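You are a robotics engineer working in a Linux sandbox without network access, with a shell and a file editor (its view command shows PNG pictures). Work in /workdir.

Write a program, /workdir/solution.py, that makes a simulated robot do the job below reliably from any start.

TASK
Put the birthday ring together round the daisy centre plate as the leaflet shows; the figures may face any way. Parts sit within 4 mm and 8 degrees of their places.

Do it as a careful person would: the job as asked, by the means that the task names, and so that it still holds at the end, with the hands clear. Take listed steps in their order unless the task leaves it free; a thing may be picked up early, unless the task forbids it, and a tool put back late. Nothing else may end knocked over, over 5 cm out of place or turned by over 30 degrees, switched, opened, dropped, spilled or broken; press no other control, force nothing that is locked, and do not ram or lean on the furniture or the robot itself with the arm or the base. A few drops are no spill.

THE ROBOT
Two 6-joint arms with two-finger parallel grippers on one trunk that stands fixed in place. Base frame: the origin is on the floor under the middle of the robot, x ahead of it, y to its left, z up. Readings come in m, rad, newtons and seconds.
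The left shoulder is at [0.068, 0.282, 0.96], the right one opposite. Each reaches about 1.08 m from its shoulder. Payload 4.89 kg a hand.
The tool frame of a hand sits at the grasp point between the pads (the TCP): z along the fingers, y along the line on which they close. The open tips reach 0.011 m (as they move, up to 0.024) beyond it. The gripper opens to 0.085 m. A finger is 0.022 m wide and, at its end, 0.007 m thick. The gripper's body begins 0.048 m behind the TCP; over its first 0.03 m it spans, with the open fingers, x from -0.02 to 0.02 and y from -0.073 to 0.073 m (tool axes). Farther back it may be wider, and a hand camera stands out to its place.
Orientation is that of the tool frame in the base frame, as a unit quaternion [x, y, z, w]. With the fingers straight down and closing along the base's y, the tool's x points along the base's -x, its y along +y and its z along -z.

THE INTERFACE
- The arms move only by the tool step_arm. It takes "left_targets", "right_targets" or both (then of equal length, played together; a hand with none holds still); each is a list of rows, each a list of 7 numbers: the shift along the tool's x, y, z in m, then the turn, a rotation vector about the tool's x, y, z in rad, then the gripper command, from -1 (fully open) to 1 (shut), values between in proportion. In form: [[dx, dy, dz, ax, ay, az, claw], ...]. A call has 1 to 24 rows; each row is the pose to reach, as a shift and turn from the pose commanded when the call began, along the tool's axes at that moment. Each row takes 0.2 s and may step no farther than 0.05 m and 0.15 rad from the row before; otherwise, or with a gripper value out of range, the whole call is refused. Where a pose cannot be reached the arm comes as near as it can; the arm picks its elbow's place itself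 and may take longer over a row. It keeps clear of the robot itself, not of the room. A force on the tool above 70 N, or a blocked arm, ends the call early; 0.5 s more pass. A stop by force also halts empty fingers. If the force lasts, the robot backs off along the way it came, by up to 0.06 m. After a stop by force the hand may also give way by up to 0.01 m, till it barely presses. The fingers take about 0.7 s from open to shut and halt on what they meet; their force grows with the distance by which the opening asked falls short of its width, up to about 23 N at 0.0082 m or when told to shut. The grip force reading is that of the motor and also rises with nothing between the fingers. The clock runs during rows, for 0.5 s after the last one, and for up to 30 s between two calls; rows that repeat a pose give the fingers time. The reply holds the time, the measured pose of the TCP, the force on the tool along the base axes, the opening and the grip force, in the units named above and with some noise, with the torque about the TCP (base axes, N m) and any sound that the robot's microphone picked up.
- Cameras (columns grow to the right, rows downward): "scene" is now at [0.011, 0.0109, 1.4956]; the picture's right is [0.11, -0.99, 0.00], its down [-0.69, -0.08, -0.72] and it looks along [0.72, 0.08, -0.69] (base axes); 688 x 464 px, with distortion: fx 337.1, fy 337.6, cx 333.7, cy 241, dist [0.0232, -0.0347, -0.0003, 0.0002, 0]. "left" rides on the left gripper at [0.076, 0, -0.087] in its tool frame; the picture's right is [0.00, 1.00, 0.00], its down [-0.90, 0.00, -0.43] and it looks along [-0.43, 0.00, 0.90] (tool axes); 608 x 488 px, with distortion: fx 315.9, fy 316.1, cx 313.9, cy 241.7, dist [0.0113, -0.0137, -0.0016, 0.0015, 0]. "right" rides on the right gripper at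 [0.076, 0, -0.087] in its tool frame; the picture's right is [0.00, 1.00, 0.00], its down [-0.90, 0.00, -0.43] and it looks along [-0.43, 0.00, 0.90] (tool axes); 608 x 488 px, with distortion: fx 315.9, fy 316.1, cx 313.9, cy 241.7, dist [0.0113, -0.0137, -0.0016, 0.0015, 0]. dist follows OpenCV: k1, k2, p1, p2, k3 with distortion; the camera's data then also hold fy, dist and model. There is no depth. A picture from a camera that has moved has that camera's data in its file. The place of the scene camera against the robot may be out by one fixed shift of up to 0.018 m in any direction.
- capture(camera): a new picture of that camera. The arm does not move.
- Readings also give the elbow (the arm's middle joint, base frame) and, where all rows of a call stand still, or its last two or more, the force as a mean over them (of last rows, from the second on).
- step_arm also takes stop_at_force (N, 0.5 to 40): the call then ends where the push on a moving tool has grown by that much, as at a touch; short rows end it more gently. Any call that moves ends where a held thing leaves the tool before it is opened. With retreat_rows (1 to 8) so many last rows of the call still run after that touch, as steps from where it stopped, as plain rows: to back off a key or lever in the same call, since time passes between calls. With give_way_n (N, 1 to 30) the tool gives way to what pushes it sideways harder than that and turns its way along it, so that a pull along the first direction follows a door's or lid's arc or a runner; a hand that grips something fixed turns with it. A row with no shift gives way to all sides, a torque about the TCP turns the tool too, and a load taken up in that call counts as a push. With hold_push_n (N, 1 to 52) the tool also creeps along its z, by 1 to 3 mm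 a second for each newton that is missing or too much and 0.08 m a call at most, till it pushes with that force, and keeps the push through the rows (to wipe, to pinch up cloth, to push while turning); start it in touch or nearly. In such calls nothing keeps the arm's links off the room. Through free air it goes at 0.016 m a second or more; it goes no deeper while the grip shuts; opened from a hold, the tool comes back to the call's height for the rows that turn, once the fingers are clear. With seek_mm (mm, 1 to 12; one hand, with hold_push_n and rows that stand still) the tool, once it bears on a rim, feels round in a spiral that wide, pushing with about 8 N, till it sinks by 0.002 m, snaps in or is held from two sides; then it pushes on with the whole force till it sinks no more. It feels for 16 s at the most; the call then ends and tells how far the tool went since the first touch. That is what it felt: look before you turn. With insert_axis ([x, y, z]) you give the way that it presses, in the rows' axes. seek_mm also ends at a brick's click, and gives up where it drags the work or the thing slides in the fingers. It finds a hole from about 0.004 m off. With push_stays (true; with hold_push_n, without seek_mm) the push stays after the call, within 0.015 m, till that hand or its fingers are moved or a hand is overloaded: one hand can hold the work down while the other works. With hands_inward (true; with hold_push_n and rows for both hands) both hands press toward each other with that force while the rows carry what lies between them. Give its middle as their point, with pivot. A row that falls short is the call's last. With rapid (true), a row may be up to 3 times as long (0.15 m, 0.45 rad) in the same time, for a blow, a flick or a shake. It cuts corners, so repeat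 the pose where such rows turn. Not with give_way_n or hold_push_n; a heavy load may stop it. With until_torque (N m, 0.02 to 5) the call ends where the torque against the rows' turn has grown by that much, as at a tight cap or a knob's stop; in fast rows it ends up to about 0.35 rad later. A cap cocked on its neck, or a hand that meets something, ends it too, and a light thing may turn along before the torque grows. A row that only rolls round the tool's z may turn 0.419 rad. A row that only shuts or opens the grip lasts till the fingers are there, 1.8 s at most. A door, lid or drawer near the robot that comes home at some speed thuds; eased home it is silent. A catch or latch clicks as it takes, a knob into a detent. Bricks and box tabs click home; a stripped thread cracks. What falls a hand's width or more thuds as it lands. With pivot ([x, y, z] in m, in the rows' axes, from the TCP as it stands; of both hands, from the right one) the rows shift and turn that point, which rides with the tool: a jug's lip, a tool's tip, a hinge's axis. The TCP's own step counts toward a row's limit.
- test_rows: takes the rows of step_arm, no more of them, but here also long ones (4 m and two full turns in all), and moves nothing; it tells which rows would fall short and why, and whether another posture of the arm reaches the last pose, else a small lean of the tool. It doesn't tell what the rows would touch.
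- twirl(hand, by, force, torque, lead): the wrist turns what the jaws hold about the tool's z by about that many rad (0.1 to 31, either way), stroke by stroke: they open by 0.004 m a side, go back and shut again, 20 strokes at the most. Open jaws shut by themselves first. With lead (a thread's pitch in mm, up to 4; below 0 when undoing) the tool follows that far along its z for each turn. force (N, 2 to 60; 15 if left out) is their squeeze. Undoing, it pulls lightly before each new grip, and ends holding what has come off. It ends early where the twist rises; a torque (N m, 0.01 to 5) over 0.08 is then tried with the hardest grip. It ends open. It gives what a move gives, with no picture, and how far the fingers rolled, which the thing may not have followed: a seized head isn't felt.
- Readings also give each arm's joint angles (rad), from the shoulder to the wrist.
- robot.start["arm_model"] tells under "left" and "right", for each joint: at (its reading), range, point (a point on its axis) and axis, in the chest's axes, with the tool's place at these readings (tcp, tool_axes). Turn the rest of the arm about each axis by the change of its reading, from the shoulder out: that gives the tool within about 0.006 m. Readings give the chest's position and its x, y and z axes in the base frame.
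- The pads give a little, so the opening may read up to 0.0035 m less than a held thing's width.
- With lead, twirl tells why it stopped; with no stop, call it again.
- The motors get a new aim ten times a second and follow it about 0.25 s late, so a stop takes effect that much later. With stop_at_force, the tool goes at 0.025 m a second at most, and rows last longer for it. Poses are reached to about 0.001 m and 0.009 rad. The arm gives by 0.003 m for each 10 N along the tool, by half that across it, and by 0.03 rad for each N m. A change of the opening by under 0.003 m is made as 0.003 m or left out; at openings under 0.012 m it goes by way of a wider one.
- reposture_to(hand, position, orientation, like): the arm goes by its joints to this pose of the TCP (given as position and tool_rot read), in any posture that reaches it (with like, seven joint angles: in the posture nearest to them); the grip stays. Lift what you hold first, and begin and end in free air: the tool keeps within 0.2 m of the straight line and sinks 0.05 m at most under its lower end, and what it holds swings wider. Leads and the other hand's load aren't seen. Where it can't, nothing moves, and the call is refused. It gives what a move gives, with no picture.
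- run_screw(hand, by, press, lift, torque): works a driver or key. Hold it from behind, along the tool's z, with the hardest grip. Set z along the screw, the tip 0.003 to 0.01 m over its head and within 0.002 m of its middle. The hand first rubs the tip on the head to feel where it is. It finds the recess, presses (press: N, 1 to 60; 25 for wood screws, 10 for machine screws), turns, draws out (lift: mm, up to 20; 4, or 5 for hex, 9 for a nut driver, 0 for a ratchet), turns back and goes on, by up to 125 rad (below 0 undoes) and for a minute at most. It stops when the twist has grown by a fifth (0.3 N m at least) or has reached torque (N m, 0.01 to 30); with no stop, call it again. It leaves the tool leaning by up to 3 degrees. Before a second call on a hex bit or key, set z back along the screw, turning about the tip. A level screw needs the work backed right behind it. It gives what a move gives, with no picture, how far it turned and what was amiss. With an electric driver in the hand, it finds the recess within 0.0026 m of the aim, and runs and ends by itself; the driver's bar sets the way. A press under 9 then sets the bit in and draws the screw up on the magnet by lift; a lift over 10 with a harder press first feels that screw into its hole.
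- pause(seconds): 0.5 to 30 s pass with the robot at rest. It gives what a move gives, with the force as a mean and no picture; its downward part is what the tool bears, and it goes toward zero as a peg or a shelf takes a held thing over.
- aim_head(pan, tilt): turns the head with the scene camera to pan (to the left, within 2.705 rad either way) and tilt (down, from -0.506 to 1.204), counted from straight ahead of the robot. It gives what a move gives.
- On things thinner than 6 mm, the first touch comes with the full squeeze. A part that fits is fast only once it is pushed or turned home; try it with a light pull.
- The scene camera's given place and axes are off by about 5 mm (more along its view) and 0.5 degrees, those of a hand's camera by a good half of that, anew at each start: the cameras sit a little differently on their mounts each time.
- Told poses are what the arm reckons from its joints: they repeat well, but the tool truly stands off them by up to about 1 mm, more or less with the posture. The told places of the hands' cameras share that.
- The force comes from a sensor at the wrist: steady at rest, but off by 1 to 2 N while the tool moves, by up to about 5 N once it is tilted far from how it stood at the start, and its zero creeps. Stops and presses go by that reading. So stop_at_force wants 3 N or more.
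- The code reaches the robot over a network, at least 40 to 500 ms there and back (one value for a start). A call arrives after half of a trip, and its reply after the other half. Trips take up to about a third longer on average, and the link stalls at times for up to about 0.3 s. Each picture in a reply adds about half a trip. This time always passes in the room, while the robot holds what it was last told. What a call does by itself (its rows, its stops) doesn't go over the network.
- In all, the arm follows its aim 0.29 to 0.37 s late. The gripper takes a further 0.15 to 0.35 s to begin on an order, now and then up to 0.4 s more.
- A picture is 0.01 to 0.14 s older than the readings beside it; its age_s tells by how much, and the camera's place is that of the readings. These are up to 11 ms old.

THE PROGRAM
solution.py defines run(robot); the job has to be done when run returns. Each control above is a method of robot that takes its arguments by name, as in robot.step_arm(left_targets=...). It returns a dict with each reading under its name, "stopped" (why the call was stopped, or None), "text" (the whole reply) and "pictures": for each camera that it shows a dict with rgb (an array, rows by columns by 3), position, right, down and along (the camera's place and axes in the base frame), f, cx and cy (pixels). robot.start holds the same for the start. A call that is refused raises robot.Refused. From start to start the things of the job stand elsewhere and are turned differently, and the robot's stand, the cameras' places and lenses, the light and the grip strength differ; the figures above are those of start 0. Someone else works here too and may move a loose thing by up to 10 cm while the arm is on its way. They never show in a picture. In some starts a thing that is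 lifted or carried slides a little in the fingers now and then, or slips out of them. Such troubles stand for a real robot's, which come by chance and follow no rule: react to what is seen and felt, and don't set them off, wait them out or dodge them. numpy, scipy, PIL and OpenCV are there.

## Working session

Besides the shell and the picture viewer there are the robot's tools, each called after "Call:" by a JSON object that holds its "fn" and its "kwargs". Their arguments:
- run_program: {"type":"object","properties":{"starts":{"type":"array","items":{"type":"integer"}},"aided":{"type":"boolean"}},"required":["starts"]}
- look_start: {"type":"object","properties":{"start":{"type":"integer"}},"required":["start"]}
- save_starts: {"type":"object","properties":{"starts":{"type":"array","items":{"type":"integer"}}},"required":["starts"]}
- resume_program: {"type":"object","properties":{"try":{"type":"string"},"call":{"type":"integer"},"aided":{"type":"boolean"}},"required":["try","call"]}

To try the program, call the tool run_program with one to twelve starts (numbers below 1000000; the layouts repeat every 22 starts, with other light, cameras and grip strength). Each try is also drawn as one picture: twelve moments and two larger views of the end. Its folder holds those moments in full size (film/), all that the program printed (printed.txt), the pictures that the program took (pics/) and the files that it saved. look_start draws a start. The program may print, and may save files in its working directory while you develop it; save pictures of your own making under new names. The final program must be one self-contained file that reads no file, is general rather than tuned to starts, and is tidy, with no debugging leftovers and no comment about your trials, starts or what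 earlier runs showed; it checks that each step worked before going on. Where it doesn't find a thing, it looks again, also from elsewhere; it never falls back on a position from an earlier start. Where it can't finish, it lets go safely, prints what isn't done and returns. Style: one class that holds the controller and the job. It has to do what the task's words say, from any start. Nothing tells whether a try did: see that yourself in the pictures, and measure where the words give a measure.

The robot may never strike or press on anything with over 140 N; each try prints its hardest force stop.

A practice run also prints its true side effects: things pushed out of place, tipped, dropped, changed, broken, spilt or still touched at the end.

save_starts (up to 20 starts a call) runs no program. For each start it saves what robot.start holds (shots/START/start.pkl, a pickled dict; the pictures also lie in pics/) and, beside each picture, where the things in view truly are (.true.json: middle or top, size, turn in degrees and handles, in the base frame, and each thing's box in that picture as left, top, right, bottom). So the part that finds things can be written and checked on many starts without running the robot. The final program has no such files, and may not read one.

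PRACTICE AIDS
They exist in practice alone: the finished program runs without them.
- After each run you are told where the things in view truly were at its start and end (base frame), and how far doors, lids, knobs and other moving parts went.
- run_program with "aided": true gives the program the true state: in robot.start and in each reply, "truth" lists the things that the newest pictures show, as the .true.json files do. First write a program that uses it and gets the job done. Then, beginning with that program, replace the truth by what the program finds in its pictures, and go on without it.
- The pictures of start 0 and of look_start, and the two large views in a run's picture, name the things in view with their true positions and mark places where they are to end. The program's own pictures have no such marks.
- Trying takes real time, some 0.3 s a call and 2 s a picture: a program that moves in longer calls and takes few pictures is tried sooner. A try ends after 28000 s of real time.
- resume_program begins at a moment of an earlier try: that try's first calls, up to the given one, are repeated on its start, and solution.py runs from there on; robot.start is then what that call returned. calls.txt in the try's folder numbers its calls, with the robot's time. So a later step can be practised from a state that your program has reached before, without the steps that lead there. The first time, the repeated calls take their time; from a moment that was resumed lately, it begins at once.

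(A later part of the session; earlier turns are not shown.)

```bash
        inward = np.c_[HUB[hand] - line[:, :2], np.zeros((len(line), 3))]
        shares = np.linspace(0, 1, 21)
        trials = (line[:, None] + shares[:, None] * inward[:, None]).reshape(-1, 5)
        fine = posture(hand, trials).stretch < MOST_STRETCH
        fine &= stance_room(field, hand, trials, self.reading[hand + '_opening']) >= LEAST_ROOM
        if self.load:
            cloud = in_base(self.load, self.load.thing.shape.points[::4])
            fine &= room_around(field, cloud @ np.swapaxes(tool_axes(trials), 1, 2) + trials[:, None, :3], 0.0).min(1) > 0
        needed = np.where(fine.reshape(len(line), -1), shares, 1).min(1)
        needed[[0, -1]] = 0
        pull = ndimage.maximum_filter1d(needed, 5) + 0.03 * (needed.max() > 0)
        self.glide(hand, np.vstack([(line + pull[:, None] * inward)[1:-1], end]))
        if end[2] > goal[2] + MM:
            self.glide(hand, [goal])

    # --------------------------------------------------------------------------------- seeing

    def look(self, hand):
        self.reading.update(self.robot.capture(camera=hand))
        self.track_load()
        return self.make_view(hand, self.reading['pictures'][hand], self.reading)

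    def make_view(self, hand, picture, reading):
        left, _, right = np.linalg.svd(np.c_[picture['right'], picture['down'], picture['along']])
        view = Record(hand=hand, told_position=np.array(picture['position']), told_axes=left @ right,
                      focal=np.array([picture['f'], picture.get('fy', picture['f'])]),
                      centre=np.array([picture['cx'], picture['cy']]), distortion=picture.get('dist', np.zeros(5)),
                      tool_position=np.array(reading[hand + '_position']), opening=reading[hand + '_opening'],
                      tool_axes=Rotation.from_quat(reading[hand + '_tool_rot']).as_matrix(),
                      rgb=np.asarray(picture['rgb'], np.float32)[..., :3], nudge=np.zeros(3), likeness={})
        self.aim(view)
        self.balance(view)
        return view

    def aim(self, view):
        """Set the view's place from the camera's calibration, and mask the gripper out of it."""
        mount = self.mount[view.hand]
        view.position = view.told_position + view.told_axes @ mount[:3] + view.nudge
        view.axes = view.told_axes @ Rotation.from_rotvec(mount[3:]).as_matrix()
        view.map_pixels = {}
        gripper = [cloud @ view.tool_axes.T + view.tool_position + view.nudge
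                   for cloud in (*finger_clouds(view.opening), PALM)]
        view.free = (~silhouette(view, gripper, 5 if self.calibrated else 25)).astype(np.float32)

    def balance(self, view):
        """Work out hue, saturation and brightness with the grey of the table as the reference."""
        smooth = cv2.GaussianBlur(view.rgb, (0, 0), 0.7) + 1
        pixels = project(view, grid(np.arange(0.62, 0.98, 0.012), np.arange(-0.34, 0.5, 0.012), [self.table.z]))
        colours = sample(smooth, pixels[sample(view.free, pixels) > 0.99])
        tints = np.log(colours[:, ::2] / colours[:, 1:2])
        grey = (np.abs(tints).max(1) < 0.3) & (colours.max(1) < 250) & (colours.min(1) > 60)
        alike = np.linalg.norm(tints[grey, None] - tints[grey], axis=-1) < 0.04
        reference = np.median(colours[grey][alike[alike.sum(1).argmax()]], 0) if grey.any() else np.full(3, 170.0)
        hue, saturation, value = cv2.split(cv2.cvtColor((smooth / reference).astype(np.float32), cv2.COLOR_RGB2HSV))
        bare = ((saturation < 0.1) & (value > 0.4)) * view.free
        local = (cv2.blur(value * bare, (51, 51)) + 0.02) / (cv2.blur(bare, (51, 51)) + 0.02)
        view.hsv = np.where(hue > 290, hue - 360, hue), saturation, value / local

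    def candidates(self, kind, views, allowed, most):
        """Likely upright poses of a kind of part, by its colour."""
        shape = SHAPES[kind]
        seen = colour_map(views, shape.colour, self.table.z + shape.level)
        inside = section(shape, np.eye(3), shape.level, int(shape.radius / CELL) + 6)
        return [make_thing(kind, (*place, self.table.z), turn('z', angle))
                for place, angle in match_section(seen, allowed, inside, shape.folds, shape.radius, most)]

    def calibrate(self, views, anchors):
        """Adjust the anchors' poses to the views, and the first time also the cameras' mounts and the table's height."""
        fixed = np.r_[0.02, np.tile([0.005] * 3 + [0.008] * 3, 2)] * (not self.calibrated)
        spread = np.r_[fixed, np.tile([0.02, 0.02, 0.2], len(anchors)), np.full(3 * len(views), 0.25 * MM)]
        so_far = np.zeros(len(spread))
        for search, window in ((0.014, 3.0), (0.005, 2.5), (0, 2.0), (0, 1.5), (0, 1.5)):
            rows, offsets = [np.zeros((0, len(spread)))], [[]]
            for v, view in enumerate(views):
                for a, anchor in enumerate(anchors):
                    scan = scan_edges(anchor, view, anchors[:a] + anchors[a + 1:], 22 if search else 3)
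                    if len(scan.points) < 40:
                        continue
                    slopes = motion_slopes(scan, anchor.position)
                    guess = best_motion(scan, slopes, trial_motions(anchor.shape, search, 4 * search))
                    offset, found = nearest_edges(scan, slopes @ guess, window)
                    row = np.zeros((len(offset), len(spread)))
                    mount, pose, nudge = 1 + 6 * HANDS.index(view.hand), 13 + 3 * a, 13 + 3 * (len(anchors) + v)
                    row[:, 0] = slopes[:, 2]
                    row[:, mount:mount + 6] = -motion_slopes(scan, view.position) @ np.kron(np.eye(2), view.told_axes)
                    row[:, pose:pose + 3] = slopes[:, [0, 1, 5]]
                    row[:, nudge:nudge + 3] = -scan.slope
                    rows.append(row[found])
                    offsets.append(offset[found])
            step = solve(np.vstack(rows), np.concatenate(offsets), spread, so_far)
            so_far += step
            self.table.z += step[0]
            self.mount = {hand: self.mount[hand] + step[1 + 6 * i:7 + 6 * i] for i, hand in enumerate(HANDS)}
            self.calibrated |= not search
            poses, nudges = np.split(step[13:].reshape(-1, 3), [len(anchors)])
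            for anchor, (x, y, angle) in zip(anchors, poses):
                displace(anchor, np.array([x, y, step[0], 0, 0, angle]))
            for view, nudge in zip(views, nudges):
                view.nudge += nudge
                self.aim(view)

    def examine(self, guess, views, others, turns=(0,)):
        """Fit a guessed part to the nearest views that show it; the result carries a mark from 0 to 1."""
        probes = in_base(guess, guess.shape.patches[guess.shape.colour].probes)
        showing = [view for view in views if in_sight(view, probes, others).mean() > 0.4]
        showing = sorted(showing, key=lambda view: np.linalg.norm(view.position - guess.position))[:5]
        trials = [make_thing(guess.kind, guess.position, turn('z', angle) @ guess.axes) for angle in turns]
        for trial in trials if showing else ():
            motions = trial_motions(trial.shape, 0.005, 0.4 if trial.shape.radius < 0.03 else 0.08)
            share, count = fit_edges(trial, showing, others, (0.003, 0.003, 0.001, 0, 0, 0.2), motions)
            trial.mark = share * count / (count + 10) * min(colour_share(trial, showing, others)[0] / 0.5, 1)
        return max(trials, key=lambda trial: trial.mark)

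    def take_stock(self, views):
        """Find the table and every part anew."""
        work_area = (MAP[..., 0] > 0.55) & (MAP[..., 0] < 1.12) & (MAP[..., 1] > -0.45)
        anchors = [anchor for kind in LARGE_PARTS for anchor in self.candidates(kind, views, work_area, 1)]
        self.calibrate(views, anchors)
        table = self.table
        table.front, table.left, table.leaflets = find_table(views, table.z)
        seated_before, self.things = [thing for thing in self.things if thing.host], []
        for kind in LARGE_PARTS:
            others = [anchor for anchor in anchors if anchor.kind != kind]
            guesses = [anchor for anchor in anchors if anchor.kind == kind] + self.candidates(kind, views, table_top(table), 2)
            turns = np.arange(4) * np.pi / 8 if kind == 'plate' else (0,)
            self.adopt([self.examine(guess, views, others, turns) for guess in guesses], 1)
        self.read_ring()
        for index, (kind, count) in enumerate(SMALL_PARTS.items()):
            others = self.things + [thing for thing in seated_before if thing.kind in list(SMALL_PARTS)[index + 1:]]
            turns = np.arange(4) * np.pi / 4 if SHAPES[kind].folds else (0,)
            for host in self.hosts(kind):
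                trial = self.examine(seat(kind, host), views, others, turns)
                if sits(trial, host) and self.adopt([trial], 1):
                    trial.host = host
            missing = count - len(self.of_kind(kind))
            if missing:
                vacant = distance_to(height_map(self.standing(*self.of_kind('rack')), table.z) > 0) > 0.005
                guesses = self.candidates(kind, views, table_top(table) & vacant, missing + 6)
                self.adopt([self.examine(self.settle(guess), views, others, turns) for guess in guesses], missing)
        stray = (colour_map(views, 'tinted', table.z) > 0.6) & table_top(table)
        stray &= distance_to(height_map(self.things, table.z) > 0) > 0.012
        table.clutter = ndimage.binary_opening(stray, np.ones((4, 4)))

    def settle(self, guess):
        """Raise a part to the floor of the rack's holes if it stands within the rack."""
        for rack in self.of_kind('rack'):
            if depth_outside(rack.shape.solids, (guess.position[None] + 5 * MM * UP - rack.position) @ rack.axes).min() < 0:
                guess.position[2] += RACK_FLOOR * MM
        return guess

    def adopt(self, trials, count):
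        """Add the best of the trials to the known things, each place only once; returns how many were."""
        added = 0
        for trial in sorted(trials, key=lambda trial: -trial.mark):
            if added < count and trial.mark > 0.5 and not any(clash(trial, thing) for thing in self.things):
                self.things.append(trial)
                added += 1
        return added

    def survey(self):
        """Look over the table with both hands, each time from somewhat different places, until all is found."""
        for _ in range(3):
            views = []
            for hand in HANDS:
                for stance in SURVEY[hand]:
                    shift = self.random.uniform(-1, 1, 5) * (0.025, 0.04, 0, 0.25, 0) - (0.025, 0, 0, 0, 0)
                    self.travel(hand, stance + shift * (self.surveys > 0), FULL_OPENING)
                    views.append(self.look(hand))
            self.surveys += 1
            self.take_stock(views)
            if not self.unseen():
                return

    def unseen(self):
        counts = {**dict.fromkeys(LARGE_PARTS, 1), **SMALL_PARTS}
        return [kind for kind, count in counts.items() if len(self.of_kind(kind)) < count]

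    def confirm(self, thing, view, reach=0.006):
        """Fit a known thing to a close view; False if the view does not bear it out."""
        trial, others = make_thing(thing.kind, thing.position, thing.axes), [t for t in self.things if t is not thing]
        motions = trial_motions(thing.shape, reach, 0.2 if thing.shape.radius < 0.03 else 0.06)
        share, count = fit_edges(trial, [view], others, (0.003, 0.003, 0.0004, 0, 0, 0.1), motions)
        if count < 20 or share < 0.45 or colour_share(trial, [view], others)[0] < 0.3:
            return False
        thing.position, thing.axes = trial.position, trial.axes
        return True

E
cat > 70_job.py <<'E'
    # --------------------------------------------------------------------------------- the ring

    def of_kind(self, kind):
        return [thing for thing in self.things if thing.kind == kind]

    def hosts(self, kind):
        """The parts of the ring, as far as it is built, that take a part of this kind."""
        if kind in RING_ORDER:
            return self.of_kind('plate')
        takers = {'holder': RING_ORDER, 'candle': ('holder',)}.get(kind) or (FIGURE_ON[kind],)
        return [thing for thing in self.things if thing.kind in takers and thing.host]

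    def vacancies(self, kind):
        return [host for host in self.hosts(kind) if not any(thing.host is host for thing in self.of_kind(kind))]

    def loose(self):
        return [thing for thing in self.standing() if not thing.host and thing.kind not in ('plate', 'rack')]

    def read_ring(self):
        """Turn the plate's frame so that its x points at the yellow piece's place, and note the pieces that are in."""
        pieces = [thing for thing in self.things if thing.kind in RING_ORDER]
        for plate in self.of_kind('plate'):
            frames = [make_thing('plate', plate.position, plate.axes @ axes) for axes in turn('z', np.arange(4) * np.pi / 2)]
            plate.axes = max(frames, key=lambda frame: sum(sits(piece, frame) for piece in pieces)).axes
            for piece in pieces:
                piece.host = plate if sits(piece, plate) else None

    def next_step(self):
        """The kinds of part in the leaflet's first step that is not done."""
        for kinds in (*PIECE_STEPS, ('holder',), *FIGURE_STEPS, ('candle',)):
            open_kinds = [kind for kind in kinds if sum(bool(t.host) for t in self.of_kind(kind)) < SMALL_PARTS.get(kind, 1)]
            if open_kinds:
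                return open_kinds
        return []

    # --------------------------------------------------------------------------------- choosing

    def plan(self, thing, starts, goals, host=None, absent=()):
        """The cheapest hand and grip to carry the part, for each pair of a start and a goal."""
        if self.load:
            hands, grips = [self.load.hand], [grip_of(self.load)]
        else:
            hands, grips = HANDS, GRIPS[thing.kind]
        at_start = make_field(self.standing(thing, *absent), self.table)
        at_goal = make_field(self.standing(thing, host, *absent), self.table) if host else at_start
        costs = np.array([grip_costs(at_goal, hand, goals, grips) + [grip.cost for grip in grips]
                          + (0 if self.load else grip_costs(at_start, hand, starts, grips)[:, None]) for hand in hands])
        costs = np.moveaxis(costs.reshape(len(hands), len(starts), len(goals), -1), 0, 2).reshape(len(starts), len(goals), -1)
        return [[Record(thing=thing, goal=goal, host=host, cost=row[best], hand=hands[best // len(grips)], grip=grips[best % len(grips)])
                 for goal, row, best in zip(goals, block, block.argmin(1))] for block in costs]

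    def goals(self, kind, host):
        place = seat(kind, host)
        return [place] if kind in RING_ORDER else all_turns(kind, place.position)

    def direct(self, thing, host, absent=()):
        return cheapest(self.plan(thing, [thing], self.goals(thing.kind, host), host, absent)[0])

    def free_places(self, thing):
        """Lists of poses at free places on the table, away from the ring; the handiest place comes first."""
        taken = (height_map(self.standing(thing), self.table.z) > 0) | self.table.clutter
        for plate in self.of_kind('plate'):
            taken |= np.linalg.norm(MAP - plate.position[:2], axis=-1) < RING_OUTER * MM + 0.012
        room = distance_to(taken | ~table_top(self.table))
        cells, spare = MAP[::4, ::4].reshape(-1, 2), room[::4, ::4].ravel()
        small = thing.shape.radius < 0.03
        costs = (np.linalg.norm(cells - (0.76, 0.05), axis=1) + 0.4 * np.linalg.norm(cells - thing.position[:2], axis=1)
                 - 5 * np.minimum(spare, 0.05 if small else 0.08))
        for cell in nearest_first(cells, np.where(spare > (0.028 if small else 0.04), costs, np.inf), 0.04 if small else 0.02, 30):
            poses = [pose for pose in all_turns(thing.kind, (*cell, self.table.z)) if footprint_room(room, pose) > 0.008]
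            if poses:
                yield poses

    def detour(self, thing, host, absent=()):
        """The best move to a free place from which the part can go on to its host; without a host, any free place."""
        best = Record(cost=np.inf)
        for tried, poses in enumerate(self.free_places(thing)):
            moves = self.plan(thing, [thing], poses, None, absent)[0]
            if host and np.isfinite(cheapest(moves).cost):
                for move, onward in zip(moves, self.plan(thing, poses, self.goals(thing.kind, host), host, absent)):
                    move.cost = 2.5 + 0.3 * move.cost + cheapest(onward).cost
            best = cheapest([best, *moves])
            if best.cost < 3 + 0.3 * tried:
                break
        return best

    def in_the_way(self, kind, host, thing):
        """Loose things that lie where the part is to go."""
        distance = distance_to(height_map([seat(kind, host)], self.table.z) > 0)
        return [other for other in self.loose() if other is not thing and footprint_room(distance, other) < 0.007]

    def choose_move(self, kinds):
        """The next move of the step: a part into the ring if that goes well, else one that prepares for it."""
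        pairs = [(thing, host) for kind in kinds for host in self.vacancies(kind) for thing in self.loose() if thing.kind == kind]
        if not pairs:
            raise RuntimeError('not found: ' + ', '.join(self.unseen()))
        moves = [self.direct(thing, host) for thing, host in pairs if not self.in_the_way(thing.kind, host, thing)]
        places = {(move.thing.kind, id(move.host)) for move in moves}
        each = [cheapest([move for move in moves if (move.thing.kind, id(move.host)) == place]) for place in places]
        good = [move for move in each if move.cost < 4]
        if good:
            return max(good, key=lambda move: move.cost)
        for move in sorted(moves, key=lambda move: move.cost):
            best = cheapest([move, self.detour(move.thing, move.host)])
            if np.isfinite(best.cost):
                return best
        for thing, host in pairs:
            place = seat(thing.kind, host).position
            near = sorted((other for other in self.loose() if other is not thing), key=lambda other: min(
                np.linalg.norm(other.position - point) for point in (thing.position, place)) - other.shape.radius)[:4]
            for blocker in self.in_the_way(thing.kind, host, thing) or self.hindering(thing, host, near):
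                move = self.detour(blocker, None)
                if np.isfinite(move.cost):
                    return move
        raise RuntimeError('there is no way to reach the ' + ' or the '.join(kinds))

    def hindering(self, thing, host, near):
        """The fewest of the near things without which the part could be put in."""
        for group in [[other] for other in near] + [near]:
            if np.isfinite(self.direct(thing, host, group).cost) or np.isfinite(self.detour(thing, host, group).cost):
                return group
        return []

    def ring_cost(self, plate):
        """How awkward it is to put the four pieces round a plate in this pose."""
        small = [thing for thing in self.loose() if thing.kind not in RING_ORDER]
        cost = 0
        for index, kinds in enumerate(PIECE_STEPS):
            later = [kind for step in PIECE_STEPS[index + 1:] for kind in step]
            for piece in [piece for kind in kinds for piece in self.of_kind(kind)]:
                absent = small + [thing for thing in self.things if thing.kind not in (*later, 'rack') and thing.shape.radius > 0.03]
                cost += min(self.direct(piece, plate, absent).cost, 12)
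                cost += sum(6 if other.kind in later else other.kind in kinds for other in self.in_the_way(piece.kind, plate, piece))
        return cost

    def make_room(self):
        """Shift the plate a little if the ring would not fit where it lies, and choose the yellow piece's tenon."""
        for plate in self.of_kind('plate'):
            fixed = (height_map(self.of_kind('rack'), self.table.z) > 0) | self.table.clutter
            fixed |= ~table_top(self.table) & (MAP[..., 0] > self.table.front + 0.01)
            room = distance_to(fixed) - RING_OUTER * MM
            if sample(room, cells_of(plate.position[None]))[0] < 0.007:
                self.carry(self.plate_move(plate, room))
            frames = [make_thing('plate', plate.position, plate.axes @ axes) for axes in turn('z', np.arange(4) * np.pi / 2)]
            plate.axes = min(frames, key=self.ring_cost).axes

    def plate_move(self, plate, room):
        """A short move of the plate to where the ring has room, or of a thing that hinders that."""
        places = plate.position + grid(np.arange(-0.04, 0.041, 0.004), np.arange(-0.04, 0.041, 0.004), [0])
        shifts, spare = np.linalg.norm(places - plate.position, axis=1), sample(room, cells_of(places))
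        costs = np.where((spare > 0.009) & (shifts < 0.042), shifts - 1.5 * np.minimum(spare, 0.016), np.inf)
        for place in nearest_first(places, costs, 0.01, 8):
            goal = make_thing('plate', place, plate.axes)
            distance = distance_to(height_map([goal], self.table.z) > 0)
            blockers = [thing for thing in self.loose() if footprint_room(distance, thing) < 0.007]
            move = self.detour(blockers[0], None) if blockers else self.plan(plate, [plate], [goal])[0][0]
            if np.isfinite(move.cost):
                return move
        raise RuntimeError('there is no room for the ring')

    # --------------------------------------------------------------------------------- handling

    def look_down(self, hand, thing, stance, opening):
        """Hold the open hand over the part in this stance and find the part in the picture."""
        for extra in (0.0, 0.05):
            lift = thing.position[2] + thing.shape.height + 0.035 + extra - stance[2] + finger_tip(opening)
            if extra:
                self.glide(hand, [raised(self.stance(hand), extra)])
            else:
                self.travel(hand, raised(stance, lift), opening)
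            if self.confirm(thing, self.look(hand)):
                return
        raise RuntimeError(f'the {thing.kind} is not where it was')

    def pick(self, hand, thing, grip):
        self.look_down(hand, thing, grip_stance(thing, grip), grip.width + 2 * FINGER_GAP)
        stance = unwound(hand, grip_stance(thing, grip))
        top = in_base(thing, thing.shape.points)[:, 2].max()
        self.glide(hand, [raised(stance, top + 0.012 + finger_tip(grip.width) - stance[2])])
        if self.feel_down(hand, stance, 0.005) > 0.003:
            raise RuntimeError(f'the fingers met something at the {thing.kind}')
        self.set_opening(hand, 0)
        if not -0.004 < self.reading[hand + '_opening'] - grip.width < 0.003:
            self.set_opening(hand, grip.width + 2 * FINGER_GAP)
            raise RuntimeError(f'the fingers did not close on the {thing.kind}')
        position, axes = self.pose(hand)
        held = grip.axes.T @ (grip.centre - grip.position)
        held[[0, 2]] = ((in_base(thing, grip.centre) - position) @ axes)[[0, 2]]
        thing.host = None
        self.load = Record(hand=hand, thing=thing, width=grip.width, position=held - grip.axes.T @ grip.centre, axes=grip.axes.T)

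    def load_stance(self, goal):
        """The stance that brings the held part to the goal."""
        load = self.load
        stance = stance_of(goal.position, goal.axes @ load.axes.T)
        stance[:3] -= tool_axes(stance) @ load.position
        return unwound(load.hand, stance)

    def check_load(self, view):
        """See how the part really sits in the fingers."""
        load = self.load
        thing = make_thing(load.thing.kind, load.thing.position, load.thing.axes)
        share, _ = fit_edges(thing, [view], [], (0.0003, 0.0003, 0.0003, 0.002, 0.005, 0.005), None, view.tool_axes)
        load.position, load.axes = (thing.position - view.tool_position) @ view.tool_axes, view.tool_axes.T @ thing.axes
        self.track_load()
        return share

    def follow_host(self, host, view):
        """Find the host in the view, and take it that the rest of the ring has moved with it."""
        position, axes = host.position, host.axes
        if not self.confirm(host, view):
            raise RuntimeError(f'the {host.kind} is not where it was')
        change = host.axes @ axes.T
        for thing in self.things:
            if thing is not host and (thing.host or thing.kind == 'plate'):
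                thing.position, thing.axes = host.position + change @ (thing.position - position), change @ thing.axes

    def put(self, goal, host):
        hand, thing = self.load.hand, self.load.thing
        rim = host.position[2] + host.shape.height - goal.position[2] if host else 0.004
        for _ in range(3):
            self.travel(hand, raised(self.load_stance(goal), rim + 0.022))
            view = self.look(hand)
            self.check_load(view)
            if host:
                self.follow_host(host, view)
                place = seat(thing.kind, host)
                goal = place if thing.kind in RING_ORDER else make_thing(thing.kind, place.position, goal.axes)
            stance = self.load_stance(goal)
            self.glide(hand, [raised(stance, rim + 0.005)])
            if self.feel_down(hand, raised(stance, -1.5 * MM), 0.002) < 4.5 * MM:
                break
        else:
            raise RuntimeError(f'the {thing.kind} does not go in')
        self.release(host)

    def release(self, host):
        """Let go, rise, and see that the part stays where it was put."""
        hand, thing, opening = self.load.hand, self.load.thing, self.load.width + 2 * FINGER_GAP
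        self.load = None
        self.set_opening(hand, opening)
        thing.position[2] = seat(thing.kind, host).position[2] if host else self.table.z
        thing.axes = turn('z', heading(thing.axes))
        stance = self.stance(hand)
        self.glide(hand, [raised(stance, thing.position[2] + thing.shape.height + 0.035 - stance[2] + finger_tip(opening))])
        view = self.look(hand)
        if host:
            self.follow_host(host, view)
        if not self.confirm(thing, view) or host and not sits(thing, host):
            raise RuntimeError(f'the {thing.kind} did not stay where it was put')
        thing.host = host

    def carry(self, move):
        self.pick(move.hand, move.thing, move.grip)
        self.put(move.goal, move.host)

    def set_down(self):
        """Put the held part on a free place."""
        move = self.detour(self.load.thing, None)
        if not np.isfinite(move.cost):
            raise RuntimeError(f'there is no free place for the {self.load.thing.kind}')
        self.put(move.goal, None)

    def build(self):
        """Work through the leaflet's steps."""
        if not any(thing.host for thing in self.things):
            self.make_room()
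        for _ in range(60):
            kinds = self.next_step()
            if not kinds:
                return
            self.carry(self.choose_move(kinds))
        raise RuntimeError('the work makes no headway')

    def run(self):
        for _ in range(MOST_SETBACKS):
            try:
                if self.load:
                    self.set_down()
                self.survey()
                if not self.next_step():
                    break
                self.build()
            except (RuntimeError, self.robot.Refused) as trouble:
                print('Setback:', trouble)
        for hand in HANDS:
            self.travel(hand, np.array(PARK[hand], float))
        print('Not done: ' + ', '.join(self.next_step()) if self.next_step() else 'The ring is complete.')


def run(robot):
    RingBuilder(robot).run()
E
cat >> 20_shapes.py <<'E'
def seat(kind, host):
    """A part of this kind where it belongs on its host; a plate's x points at the yellow piece."""
    axes = host.axes
    if kind in RING_ORDER:
        axes = axes @ turn('z', RING_ORDER.index(kind) * np.pi / 2)
        return make_thing(kind, host.position + axes[:, 0] * RING_MIDDLE * MM, axes)
    place = (0, 0, CUP_FLOOR) if kind == 'candle' else (*hole_centre(-1 if kind == 'holder' else 1), HOLE_FLOOR)
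    return make_thing(kind, in_base(host, np.array(place) * MM), axes)


def sits(thing, host):
    """Whether the part is in its place on the host."""
    place = seat(thing.kind, host)
    turned = abs(heading(place.axes.T @ thing.axes)) if thing.kind in RING_ORDER else 0
    return np.linalg.norm(thing.position - place.position) < 3.2 * MM and turned < np.radians(5)


def clash(thing, other):
    """Whether two parts would take up the same room."""
    if other.kind == 'rack' and thing.shape.radius < 0.03:
        return False
    core = in_base(thing, thing.shape.patches[thing.shape.colour].probes)
    return within(other.shape, other.shape.solids, (core - other.position) @ other.axes, 0).mean() > 0.25


E
python - <<'E'
f='20_shapes.py'; s=open(f).read()
s=s.replace('''    return Record(kind=kind, shape=SHAPES[kind], position=np.array(position, float), axes=np.array(axes, float))''','''    """A part in a pose; host is the part of the ring that it sits on, and mark how sure its finding is."""
    return Record(kind=kind, shape=SHAPES[kind], position=np.array(position, float), axes=np.array(axes, float),
                  host=None, mark=0.0)''')
open(f,'w').write(s)
f='50_plan.py'; s=open(f).read()
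s+='''def cheapest(moves):
    return min(moves, key=lambda move: move.cost)


def grip_of(load):
    """The grip in which a load is held."""
    return Record(position=-load.position @ load.axes, axes=load.axes.T, width=load.width, cost=0.0)


'''
open(f,'w').write(s)
f='30_vision.py'; s=open(f).read()
s=s.replace('''    if pixels.size == 0:
        return np.zeros(pixels.shape[:-1] + image.shape[2:], np.float32)
    where = pixels.astype(np.float32).reshape(len(pixels), -1, 2)
    return cv2.remap(image, where, None, cv2.INTER_LINEAR).reshape(pixels.shape[:-1] + image.shape[2:])''','''    count = pixels.size // 2
    where = np.zeros((count // 512 + 1, 512, 2), np.float32)
    where.reshape(-1, 2)[:count] = pixels.reshape(-1, 2)
    values = cv2.remap(image, where, None, cv2.INTER_LINEAR).reshape(-1, *image.shape[2:])
    return values[:count].reshape(pixels.shape[:-1] + image.shape[2:])''')
open(f,'w').write(s)
E
cd ..; ./build.sh
python - <<'E'
s=open('t0.py').read()
s=s.replace('def world(s):','def old_world(s):')
s+='''
def builder(s):
    l=pickle.load(open(f'/workdir/w/sv{s}/s_left0.pkl','rb'))['last']
    return RingBuilder(Record(start=l,Refused=KeyError))
'''
open('t0.py','w').write(s)
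E
cat > t8.py <<'E'
from t0 import *
for s in map(int,sys.argv[1:]):
    t0=time.time(); b=builder(s); vs=views(b,s); tr=truth(s); b.take_stock(vs)
    es=np.abs([e for e in (err(t,tr) for t in b.things) if e is not None])
    print(s,'%.0fs'%(time.time()-t0),'unseen',b.unseen(),'maxerr',es.max(0),' '.join('%s%d'%(t.kind[:2],t.mark*100) for t in b.things),flush=True)
    pickle.dump((b.table,[(t.kind,t.position,t.axes) for t in b.things]),open(f'st{s}.pkl','wb'))
E
cat > par.sh <<'E'
#!/bin/bash
export OMP_NUM_THREADS=1 OPENBLAS_NUM_THREADS=1
python $1 0 1 2 3 4 5 6 7 8 9 > /tmp/o1 2>&1 & python $1 10 11 12 13 14 15 16 17 18 19 > /tmp/o2 2>&1; wait; cat /tmp/o1 /tmp/o2
E
chmod +x par.sh; ./par.sh t8.py
```

```text
0 12s unseen ['daisy'] maxerr [1.06 0.65 1.44 1.15] ra92 ye93 or95 bl93 gr93 pl90 ho87 ho83 ho81 ho65 fi76 he84 la79 ca93 ca87 ca82 ca80
1 12s unseen ['daisy'] maxerr [1.17 1.05 1.29 0.89] ra90 ye89 or94 bl93 gr93 pl86 ho85 ho85 ho84 ho82 fi75 he88 la71 ca84 ca78 ca76 ca75
2 12s unseen [] maxerr [0.82 0.69 1.03 1.75] ra90 ye95 or95 bl93 gr95 pl89 ho88 ho87 ho87 ho84 fi80 he86 la88 da83 ca90 ca83 ca83 ca79
3 12s unseen [] maxerr [0.97 1.12 0.82 0.45] ra94 ye89 or96 bl95 gr92 pl86 ho85 ho83 ho82 ho81 fi76 he91 la77 da78 ca89 ca76 ca75 ca75
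4 14s unseen [] maxerr [1.7  0.75 0.43 0.52] ra89 ye95 or96 bl90 gr92 pl88 ho84 ho84 ho82 ho80 fi72 he77 la78 da74 ca84 ca77 ca76 ca73
5 12s unseen [] maxerr [1.08 1.36 1.17 0.52] ra93 ye92 or95 bl93 gr95 pl91 ho85 ho83 ho83 ho71 fi78 he75 la82 da76 ca72 ca69 ca67 ca67
6 13s unseen [] maxerr [0.96 0.79 1.13 0.49] ra92 ye95 or96 bl95 gr93 pl90 ho89 ho87 ho86 ho85 fi85 he89 la82 da83 ca87 ca81 ca78 ca77
7 12s unseen [] maxerr [1.26 1.28 1.78 0.77] ra88 ye90 or94 bl93 gr92 pl88 ho85 ho85 ho84 ho81 fi79 he84 la77 da78 ca90 ca82 ca82 ca81
8 12s unseen [] maxerr [154.95 331.16   0.53   7.69] ra86 ye95 or97 bl95 gr95 pl92 ho89 ho88 ho87 ho83 fi82 he89 la84 da54 ca91 ca86 ca84 ca79
9 12s unseen [] maxerr [0.58 0.67 1.07 0.64] ra90 ye95 or96 bl95 gr92 pl90 ho86 ho84 ho84 ho83 fi88 he88 la80 da80 ca90 ca84 ca82 ca79
10 12s unseen ['daisy'] maxerr [0.89 0.66 1.33 0.57] ra84 ye95 or97 bl93 gr95 pl88 ho86 ho82 ho82 ho80 fi74 he90 la76 ca87 ca84 ca78 ca77
11 12s unseen ['daisy'] maxerr [0.62 0.97 1.53 0.86] ra90 ye91 or94 bl94 gr95 pl90 ho90 ho85 ho84 ho83 fi88 he90 la86 ca87 ca84 ca84 ca78
12 12s unseen ['daisy'] maxerr [1.06 1.04 1.19 0.51] ra91 ye93 or95 bl96 gr93 pl90 ho83 ho82 ho80 ho80 fi76 he88 la82 ca86 ca84 ca75 ca73
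13 12s unseen [] maxerr [0.79 0.96 1.14 1.15] ra90 ye90 or95 bl92 gr94 pl86 ho87 ho81 ho78 ho77 fi89 he91 la78 da75 ca82 ca79 ca75 ca68
14 13s unseen [] maxerr [0.86 1.14 1.06 1.11] ra92 ye95 or95 bl96 gr93 pl91 ho90 ho89 ho85 ho76 fi87 he81 la82 da81 ca92 ca83 ca82 ca81
15 13s unseen ['daisy'] maxerr [1.01 0.98 1.67 1.05] ra84 ye93 or95 bl93 gr94 pl89 ho88 ho87 ho86 ho84 fi73 he91 la76 ca90 ca87 ca84 ca83
16 12s unseen [] maxerr [0.98 1.36 2.5  0.66] ra90 ye94 or95 bl94 gr93 pl89 ho83 ho82 ho82 ho76 fi85 he89 la78 da73 ca84 ca77 ca75 ca70
17 12s unseen [] maxerr [1.41 1.16 1.47 0.74] ra94 ye91 or95 bl89 gr95 pl92 ho91 ho88 ho87 ho84 fi86 he89 la87 da82 ca87 ca85 ca83 ca82
18 12s unseen [] maxerr [1.35 2.04 1.15 0.65] ra91 ye93 or93 bl93 gr92 pl91 ho88 ho86 ho85 ho84 fi79 he91 la73 da77 ca81 ca72 ca69 ca69
19 12s unseen [] maxerr [0.75 1.25 1.67 0.58] ra88 ye92 or95 bl92 gr95 pl89 ho86 ho86 ho86 ho79 fi72 he87 la73 da82 ca88 ca82 ca77 ca77
```

```bash
cd /workdir; ls; ls w w/src; wc -l w/src/*; cat w/build.sh w/par.sh
```

```text
pics
runs
shots
solution.py
start0
w
w:
a.png
b.png
base.py
build.sh
c1.py
cal0.pkl
cal1.pkl
cal10.pkl
cal11.pkl
cal12.pkl
cal13.pkl
cal14.pkl
cal15.pkl
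cal16.pkl
cal17.pkl
cal18.pkl
cal19.pkl
cal2.pkl
cal3.pkl
cal4.pkl
cal5.pkl
cal6.pkl
cal7.pkl
cal8.pkl
cal9.pkl
dev.py
kin0.py
leaf0.png
leaf1.png
m0.png
m1.py
m12.png
m16.png
m2.py
m3.py
m4.png
m4.py
m5.py
m6.py
m8.png
mont.py
par.sh
sol.py
src
st0.pkl
st1.pkl
st10.pkl
st11.pkl
st12.pkl
st13.pkl
st14.pkl
st15.pkl
st16.pkl
st17.pkl
st18.pkl
st19.pkl
st2.pkl
st3.pkl
st4.pkl
st5.pkl
st6.pkl
st7.pkl
st8.pkl
st9.pkl
sv0
sv1
sv10
sv11
sv12
sv13
sv14
sv15
sv16
sv17
sv18
sv19
sv2
sv3
sv4
sv5
sv6
sv7
sv8
sv9
t.py
t0.py
t1.py
t2.py
t3.py
t4.py
t5.py
t6.py
t7.py
t8.py
tile.py
x1.npy
x3.npy

w/src:
10_head.py
20_shapes.py
30_vision.py
35_maps.py
40_arm.py
50_plan.py
60_class.py
70_job.py
   50 w/src/10_head.py
  220 w/src/20_shapes.py
  202 w/src/30_vision.py
  131 w/src/35_maps.py
  147 w/src/40_arm.py
   95 w/src/50_plan.py
  291 w/src/60_class.py
  292 w/src/70_job.py
 1428 total
#!/bin/bash
cd /workdir; cat w/src/*.py > w/sol.py
#!/bin/bash
export OMP_NUM_THREADS=1 OPENBLAS_NUM_THREADS=1
python $1 0 1 2 3 4 5 6 7 8 9 > /tmp/o1 2>&1 & python $1 10 11 12 13 14 15 16 17 18 19 > /tmp/o2 2>&1; wait; cat /tmp/o1 /tmp/o2
```

```bash
cd /workdir/w/src; cat 10_head.py 20_shapes.py
```

```text
"""Put the birthday ring together round the daisy centre plate.

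The hand cameras survey the table and calibrate themselves on the large parts. Every part is
located by fitting its outline to the pictures, carried with a grip that is checked for reach and
clearance, lowered until it is felt to sit, and looked at again before the next one is fetched.

Lengths are in metres and angles in radians; only the drawings of shapes are in millimetres.
"""
from types import SimpleNamespace as Record

import cv2
import numpy as np
from scipy import ndimage
from scipy.spatial.transform import Rotation

MM = 0.001
UP = np.array([0.0, 0.0, 1.0])
HANDS = ('left', 'right')

# The leaflet: pieces anticlockwise seen from above, the figure on each, and the order of steps.
RING_ORDER = ('yellow', 'orange', 'blue', 'green')
FIGURE_ON = {'daisy': 'yellow', 'heart': 'green', 'fir': 'blue', 'ladybird': 'orange'}
PIECE_STEPS = (('yellow', 'green'), ('blue', 'orange'))
FIGURE_STEPS = (('daisy', 'heart'), ('fir', 'ladybird'))


def unit(v):
    return v / np.maximum(np.linalg.norm(v, axis=-1, keepdims=True), 1e-12)


def wrap(angle):
    return (angle + np.pi) % (2 * np.pi) - np.pi


def turn(axis, angle):
    """Rotation matrices about the axis 'x', 'y' or 'z', one for each angle."""
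    vectors = np.multiply.outer(angle, np.eye(3)['xyz'.index(axis)])
    return Rotation.from_rotvec(vectors.reshape(-1, 3)).as_matrix().reshape(np.shape(angle) + (3, 3))


def heading(axes):
    """Turn about the vertical of a thing that stands upright."""
    return np.arctan2(axes[1, 0], axes[0, 0])


def grid(*ranges):
    """All combinations of the given values, one to a row."""
    return np.stack(np.meshgrid(*ranges, indexing='ij'), -1).reshape(-1, len(ranges))


# ------------------------------------------------------------------------------------- shapes
# A loft is a pair of matching outlines, anticlockwise about the way from the first to the second.

def arc(radius, start, end, count):
    angles = np.linspace(start, end, count)
    return radius * np.c_[np.cos(angles), np.sin(angles)]


def circle(radius, centre=(0, 0), count=32):
    return arc(radius, 0, 2 * np.pi, count + 1)[:-1] + centre


def level(outline, z):
    return np.c_[outline, np.full(len(outline), z)] * MM


def prism(outline, bottom, top):
    return level(outline, bottom), level(outline, top)


def cone(low_radius, bottom, high_radius, top):
    return level(circle(low_radius), bottom), level(circle(high_radius), top)


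def slab(outline, thickness=8.0):
    """An upright flat piece whose outline is drawn in x and z."""
    return tuple(face @ turn('x', np.pi / 2).T for face in prism(outline, -thickness / 2, thickness / 2))


def box(x0, x1, y0, y1, bottom, top):
    return prism([(x0, y0), (x1, y0), (x1, y1), (x0, y1)], bottom, top)


def face_normals(loft):
    low, high = loft
    sides = unit(np.cross(np.roll(low, -1, 0) - low, high - low))
    return sides, unit(high.mean(0) - low.mean(0))


def half_spaces(lofts):
    """Faces of convex lofts as rows (normal, offset); the first two of each are its caps."""
    solids = []
    for low, high in lofts:
        sides, axis = face_normals((low, high))
        solids.append(np.vstack([[*-axis, -axis @ low[0]], [*axis, axis @ high[0]],
                                 np.c_[sides, (sides * low).sum(1)]]))
    most = max(map(len, solids))
    return np.array([np.pad(faces, ((0, most - len(faces)), (0, 0)), 'edge') for faces in solids])


def depth_outside(solids, points):
    """How far each point lies outside each convex solid; negative within."""
    return (np.einsum('sfk,nk->nsf', solids[..., :3], points) - solids[..., 3]).max(-1)


def rim_samples(rim, sides, cap, step):
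    """Rows (point, tangent, normal, normal, is_crease) spread evenly round a closed outline."""
    spans = np.roll(rim, -1, 0) - rim
    lengths = np.linalg.norm(spans, axis=1)
    ends = np.cumsum(lengths)
    along = np.arange(min(step, ends[-1]) / 2, ends[-1], step)
    i = np.searchsorted(ends, along)
    points = rim[i] + spans[i] * (1 - (ends[i] - along) / lengths[i])[:, None]
    return np.c_[points, unit(spans[i]), sides[i], np.tile(cap, (len(i), 1)), np.ones(len(i))]


def loft_samples(loft, step):
    """Samples of every edge of a loft, in the form that rim_samples gives."""
    low, high = loft
    sides, axis = face_normals(loft)
    before = np.roll(sides, 1, 0)
    count = int(np.linalg.norm(high[0] - low[0]) / step)
    rows = [rim_samples(low, sides, -axis, step), rim_samples(high, sides, axis, step)]
    for share in (np.arange(count) + 0.5) / max(count, 1):
        rows.append(np.c_[low + share * (high - low), unit(high - low), before, sides,
                          (before * sides).sum(1) < 0.8])
    return np.vstack(rows)


def make_shape(patches, level_mm, plain=(), outer=None, marks=(), hollows=(), step=2.0, folds=1):
    """Describe a part for the cameras and for the planner.

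    patches gives its convex lofts by colour; it is sought by the first colour at the height
    level_mm. plain are lofts of no telling colour and hollows are free of the colours. outer stands
    in for the lofts' edges, marks are outlines on level faces, and folds tells how often the shape
    repeats in a full turn (0 for a round one).
    """
    lofts = [loft for patch in patches.values() for loft in patch] + list(plain)
    solids = half_spaces(lofts)
    rows = [rim_samples(mark, np.tile(UP, (len(mark), 1)), UP, step * MM) for mark in marks]
    if outer is not None:
        rows.append(loft_samples(outer, step * MM))
    else:
        for i, loft in enumerate(lofts):
            samples = loft_samples(loft, step * MM)
            others = np.delete(depth_outside(solids, samples[:, :3]), i, 1)
            rows.append(samples[(others > 0.2 * MM).all(1)])
    corners = [np.vstack(loft) for loft in lofts]
    points = np.vstack(corners)
    shape = Record(level=level_mm * MM, folds=folds, edges=np.vstack(rows), solids=solids, corners=corners,
                   points=points, height=points[:, 2].max(), radius=np.linalg.norm(points[:, :2], axis=1).max(),
                   colour=next(iter(patches)), hollows=half_spaces(hollows) if hollows else None, patches={})
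    across = np.arange(-shape.radius, shape.radius, max(shape.radius / 10, 2 * MM))
    probes = grid(across, across, np.arange(shape.level % (3 * MM), shape.height, 3 * MM))
    for colour, patch in patches.items():
        rest = [loft for loft in lofts if not any(loft is own for own in patch)]
        own = Record(solids=half_spaces(patch), rest=half_spaces(rest) if rest else None)
        inside = probes[within(shape, own.solids, probes, 0.4 * MM)]
        own.probes = inside[np.linspace(0, len(inside) - 1, 80).astype(int)]
        shape.patches[colour] = own
    return shape


def within(shape, solids, points, depth):
    """Which points lie so deep in the shape's given solids and outside its hollows."""
    inside = (depth_outside(solids, points) < -depth).any(1)
    return inside if shape.hollows is None else inside & (depth_outside(shape.hollows, points) > depth).all(1)


RING_INNER, RING_MIDDLE, RING_OUTER, RING_HEIGHT = 65.2, 90.0, 114.7, 20.0
HOLE_ANGLE, HOLE_RADIUS, HOLE_FLOOR, CUP_FLOOR = np.pi / 8, 8.35, 7.0, 5.0
RACK_HOLES, RACK_FLOOR = grid([-60, 0, 60], [-79.5, -26.5, 26.5, 79.5]), 4.0


def hole_centre(side):
    """Centre of a piece's hole for a holder (side -1) or a figure (side 1), in mm."""
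    return RING_MIDDLE * np.array([np.cos(HOLE_ANGLE) - 1, side * np.sin(HOLE_ANGLE)])


def piece_shape(colour):
    """A quarter of the ring; its origin is under its middle and x points outward."""
    middle = np.array([RING_MIDDLE, 0])
    inner_end, outer_end = (np.pi / 4 - 0.88 / r for r in (RING_INNER, RING_OUTER))
    notch = np.array([(80.6, 10.3), (80.6, -10.3)])
    neck = 5.26 / RING_INNER
    outline = np.vstack([arc(RING_OUTER, -outer_end, outer_end, 37), arc(RING_INNER, inner_end, neck, 13),
                         notch, arc(RING_INNER, -neck, -inner_end, 13)]) - middle
    outside, inside = arc(RING_OUTER, -outer_end, outer_end, 9), arc(RING_INNER, -inner_end, inner_end, 9)
    sectors = [prism(np.array([outside[i], outside[i + 1], inside[i + 1], inside[i]]) - middle, 0, RING_HEIGHT)
               for i in range(8)]
    holes = [circle(HOLE_RADIUS, hole_centre(side)) for side in (-1, 1)]
    slot = np.array([(64, -5), *notch[::-1], (64, 5)]) - middle
    return make_shape({colour: sectors}, RING_HEIGHT - 0.5, outer=prism(outline, 0, RING_HEIGHT), step=3.5,
                      marks=[level(hole, RING_HEIGHT) for hole in holes],
                      hollows=[prism(gap, 0, 2 * RING_HEIGHT) for gap in (*holes, slot)])


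def plate_shape():
    tenon = prism([(64.9, -4.3), (79.6, -8.9), (79.6, 8.9), (64.9, 4.3)], 0, RING_HEIGHT)
    tenons = [tuple(face @ axes.T for face in tenon) for axes in turn('z', np.arange(4) * np.pi / 2)]
    off_petal = wrap(np.arange(128) * np.pi / 8) / 8
    petals = 31 * np.cos(off_petal) + np.sqrt(np.maximum(11.4 ** 2 - (31 * np.sin(off_petal)) ** 2, 0))
    flower = circle(1, count=128) * petals[:, None]
    return make_shape({'wood': [prism(circle(64.2, count=72), 0, 8), *tenons]}, 7.5, step=3.0, folds=4,
                      marks=[level(circle(13.8), 8.8), level(flower, 8.8)], hollows=[prism(circle(42), 0, 16)])


def rack_shape():
    holes = [circle(9, centre) for centre in RACK_HOLES]
    return make_shape({'brown': [box(-85, 85, -105, 105, 0, 14.2)]}, 13.5, step=4.0, folds=2,
                      marks=[level(hole, 14.2) for hole in holes[4:8]], hollows=[prism(hole, 0, 28) for hole in holes])


def make_shapes():
    peg = cone(7.8, 0, 7.8, 21)
    holder = [cone(14, 13, 14, 14), cone(7.8, 14, 7.8, 22.8), cone(7.8, 22.8, 6.6, 23.8)]
    skirts = [cone(13.5, 30.6, 7, 42), cone(10.7, 40.3, 4.7, 49.5), cone(8.1, 47.3, 0.5, 61.5)]
    heart = [slab(circle(9, (-7.6, 39))), slab(circle(9, (7.6, 39))), slab([(0, 20), (15, 33.9), (0, 43.5), (-15, 33.9)])]
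    daisy = [slab(circle(6.1, centre + (0, 35.8), 20)) for centre in arc(10.8, np.pi / 2, 13 * np.pi / 6, 6)]
    shapes = {colour: piece_shape(colour) for colour in RING_ORDER}
    shapes.update(
        plate=plate_shape(), rack=rack_shape(),
        holder=make_shape({'brass': holder}, 13.5, [cone(7.8, 0, 7.8, 13)], folds=0),
        candle=make_shape({'cream': [cone(6, 0, 6, 62.7), cone(6, 62.7, 0.8, 67.5)]}, 45, folds=0),
        fir=make_shape({'green': skirts}, 36, [peg, cone(9.2, 20.4, 9.2, 30.6)], folds=0),
        heart=make_shape({'pink': heart, 'beech': [peg]}, 37, folds=2),
        daisy=make_shape({'beech': [peg], 'pale': daisy}, 10, [slab(circle(8, (0, 35.8)))], folds=2),
        ladybird=make_shape({'red': [slab(circle(14.5, (0, 35.6)))], 'beech': [peg]}, 35,
                            [slab(circle(7.5, (0, 51)))], folds=2))
    return shapes


SHAPES = make_shapes()


def make_thing(kind, position, axes):
    """A part in a pose; host is the part of the ring that it sits on, and mark how sure its finding is."""
    return Record(kind=kind, shape=SHAPES[kind], position=np.array(position, float), axes=np.array(axes, float),
                  host=None, mark=0.0)


def in_base(thing, points):
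    return points @ thing.axes.T + thing.position


def seat(kind, host):
    """A part of this kind where it belongs on its host; a plate's x points at the yellow piece."""
    axes = host.axes
    if kind in RING_ORDER:
        axes = axes @ turn('z', RING_ORDER.index(kind) * np.pi / 2)
        return make_thing(kind, host.position + axes[:, 0] * RING_MIDDLE * MM, axes)
    place = (0, 0, CUP_FLOOR) if kind == 'candle' else (*hole_centre(-1 if kind == 'holder' else 1), HOLE_FLOOR)
    return make_thing(kind, in_base(host, np.array(place) * MM), axes)


def sits(thing, host):
    """Whether the part is in its place on the host."""
    place = seat(thing.kind, host)
    turned = abs(heading(place.axes.T @ thing.axes)) if thing.kind in RING_ORDER else 0
    return np.linalg.norm(thing.position - place.position) < 3.2 * MM and turned < np.radians(5)


def clash(thing, other):
    """Whether two parts would take up the same room."""
    if other.kind == 'rack' and thing.shape.radius < 0.03:
        return False
    core = in_base(thing, thing.shape.patches[thing.shape.colour].probes)
    return within(other.shape, other.shape.solids, (core - other.position) @ other.axes, 0).mean() > 0.25
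```

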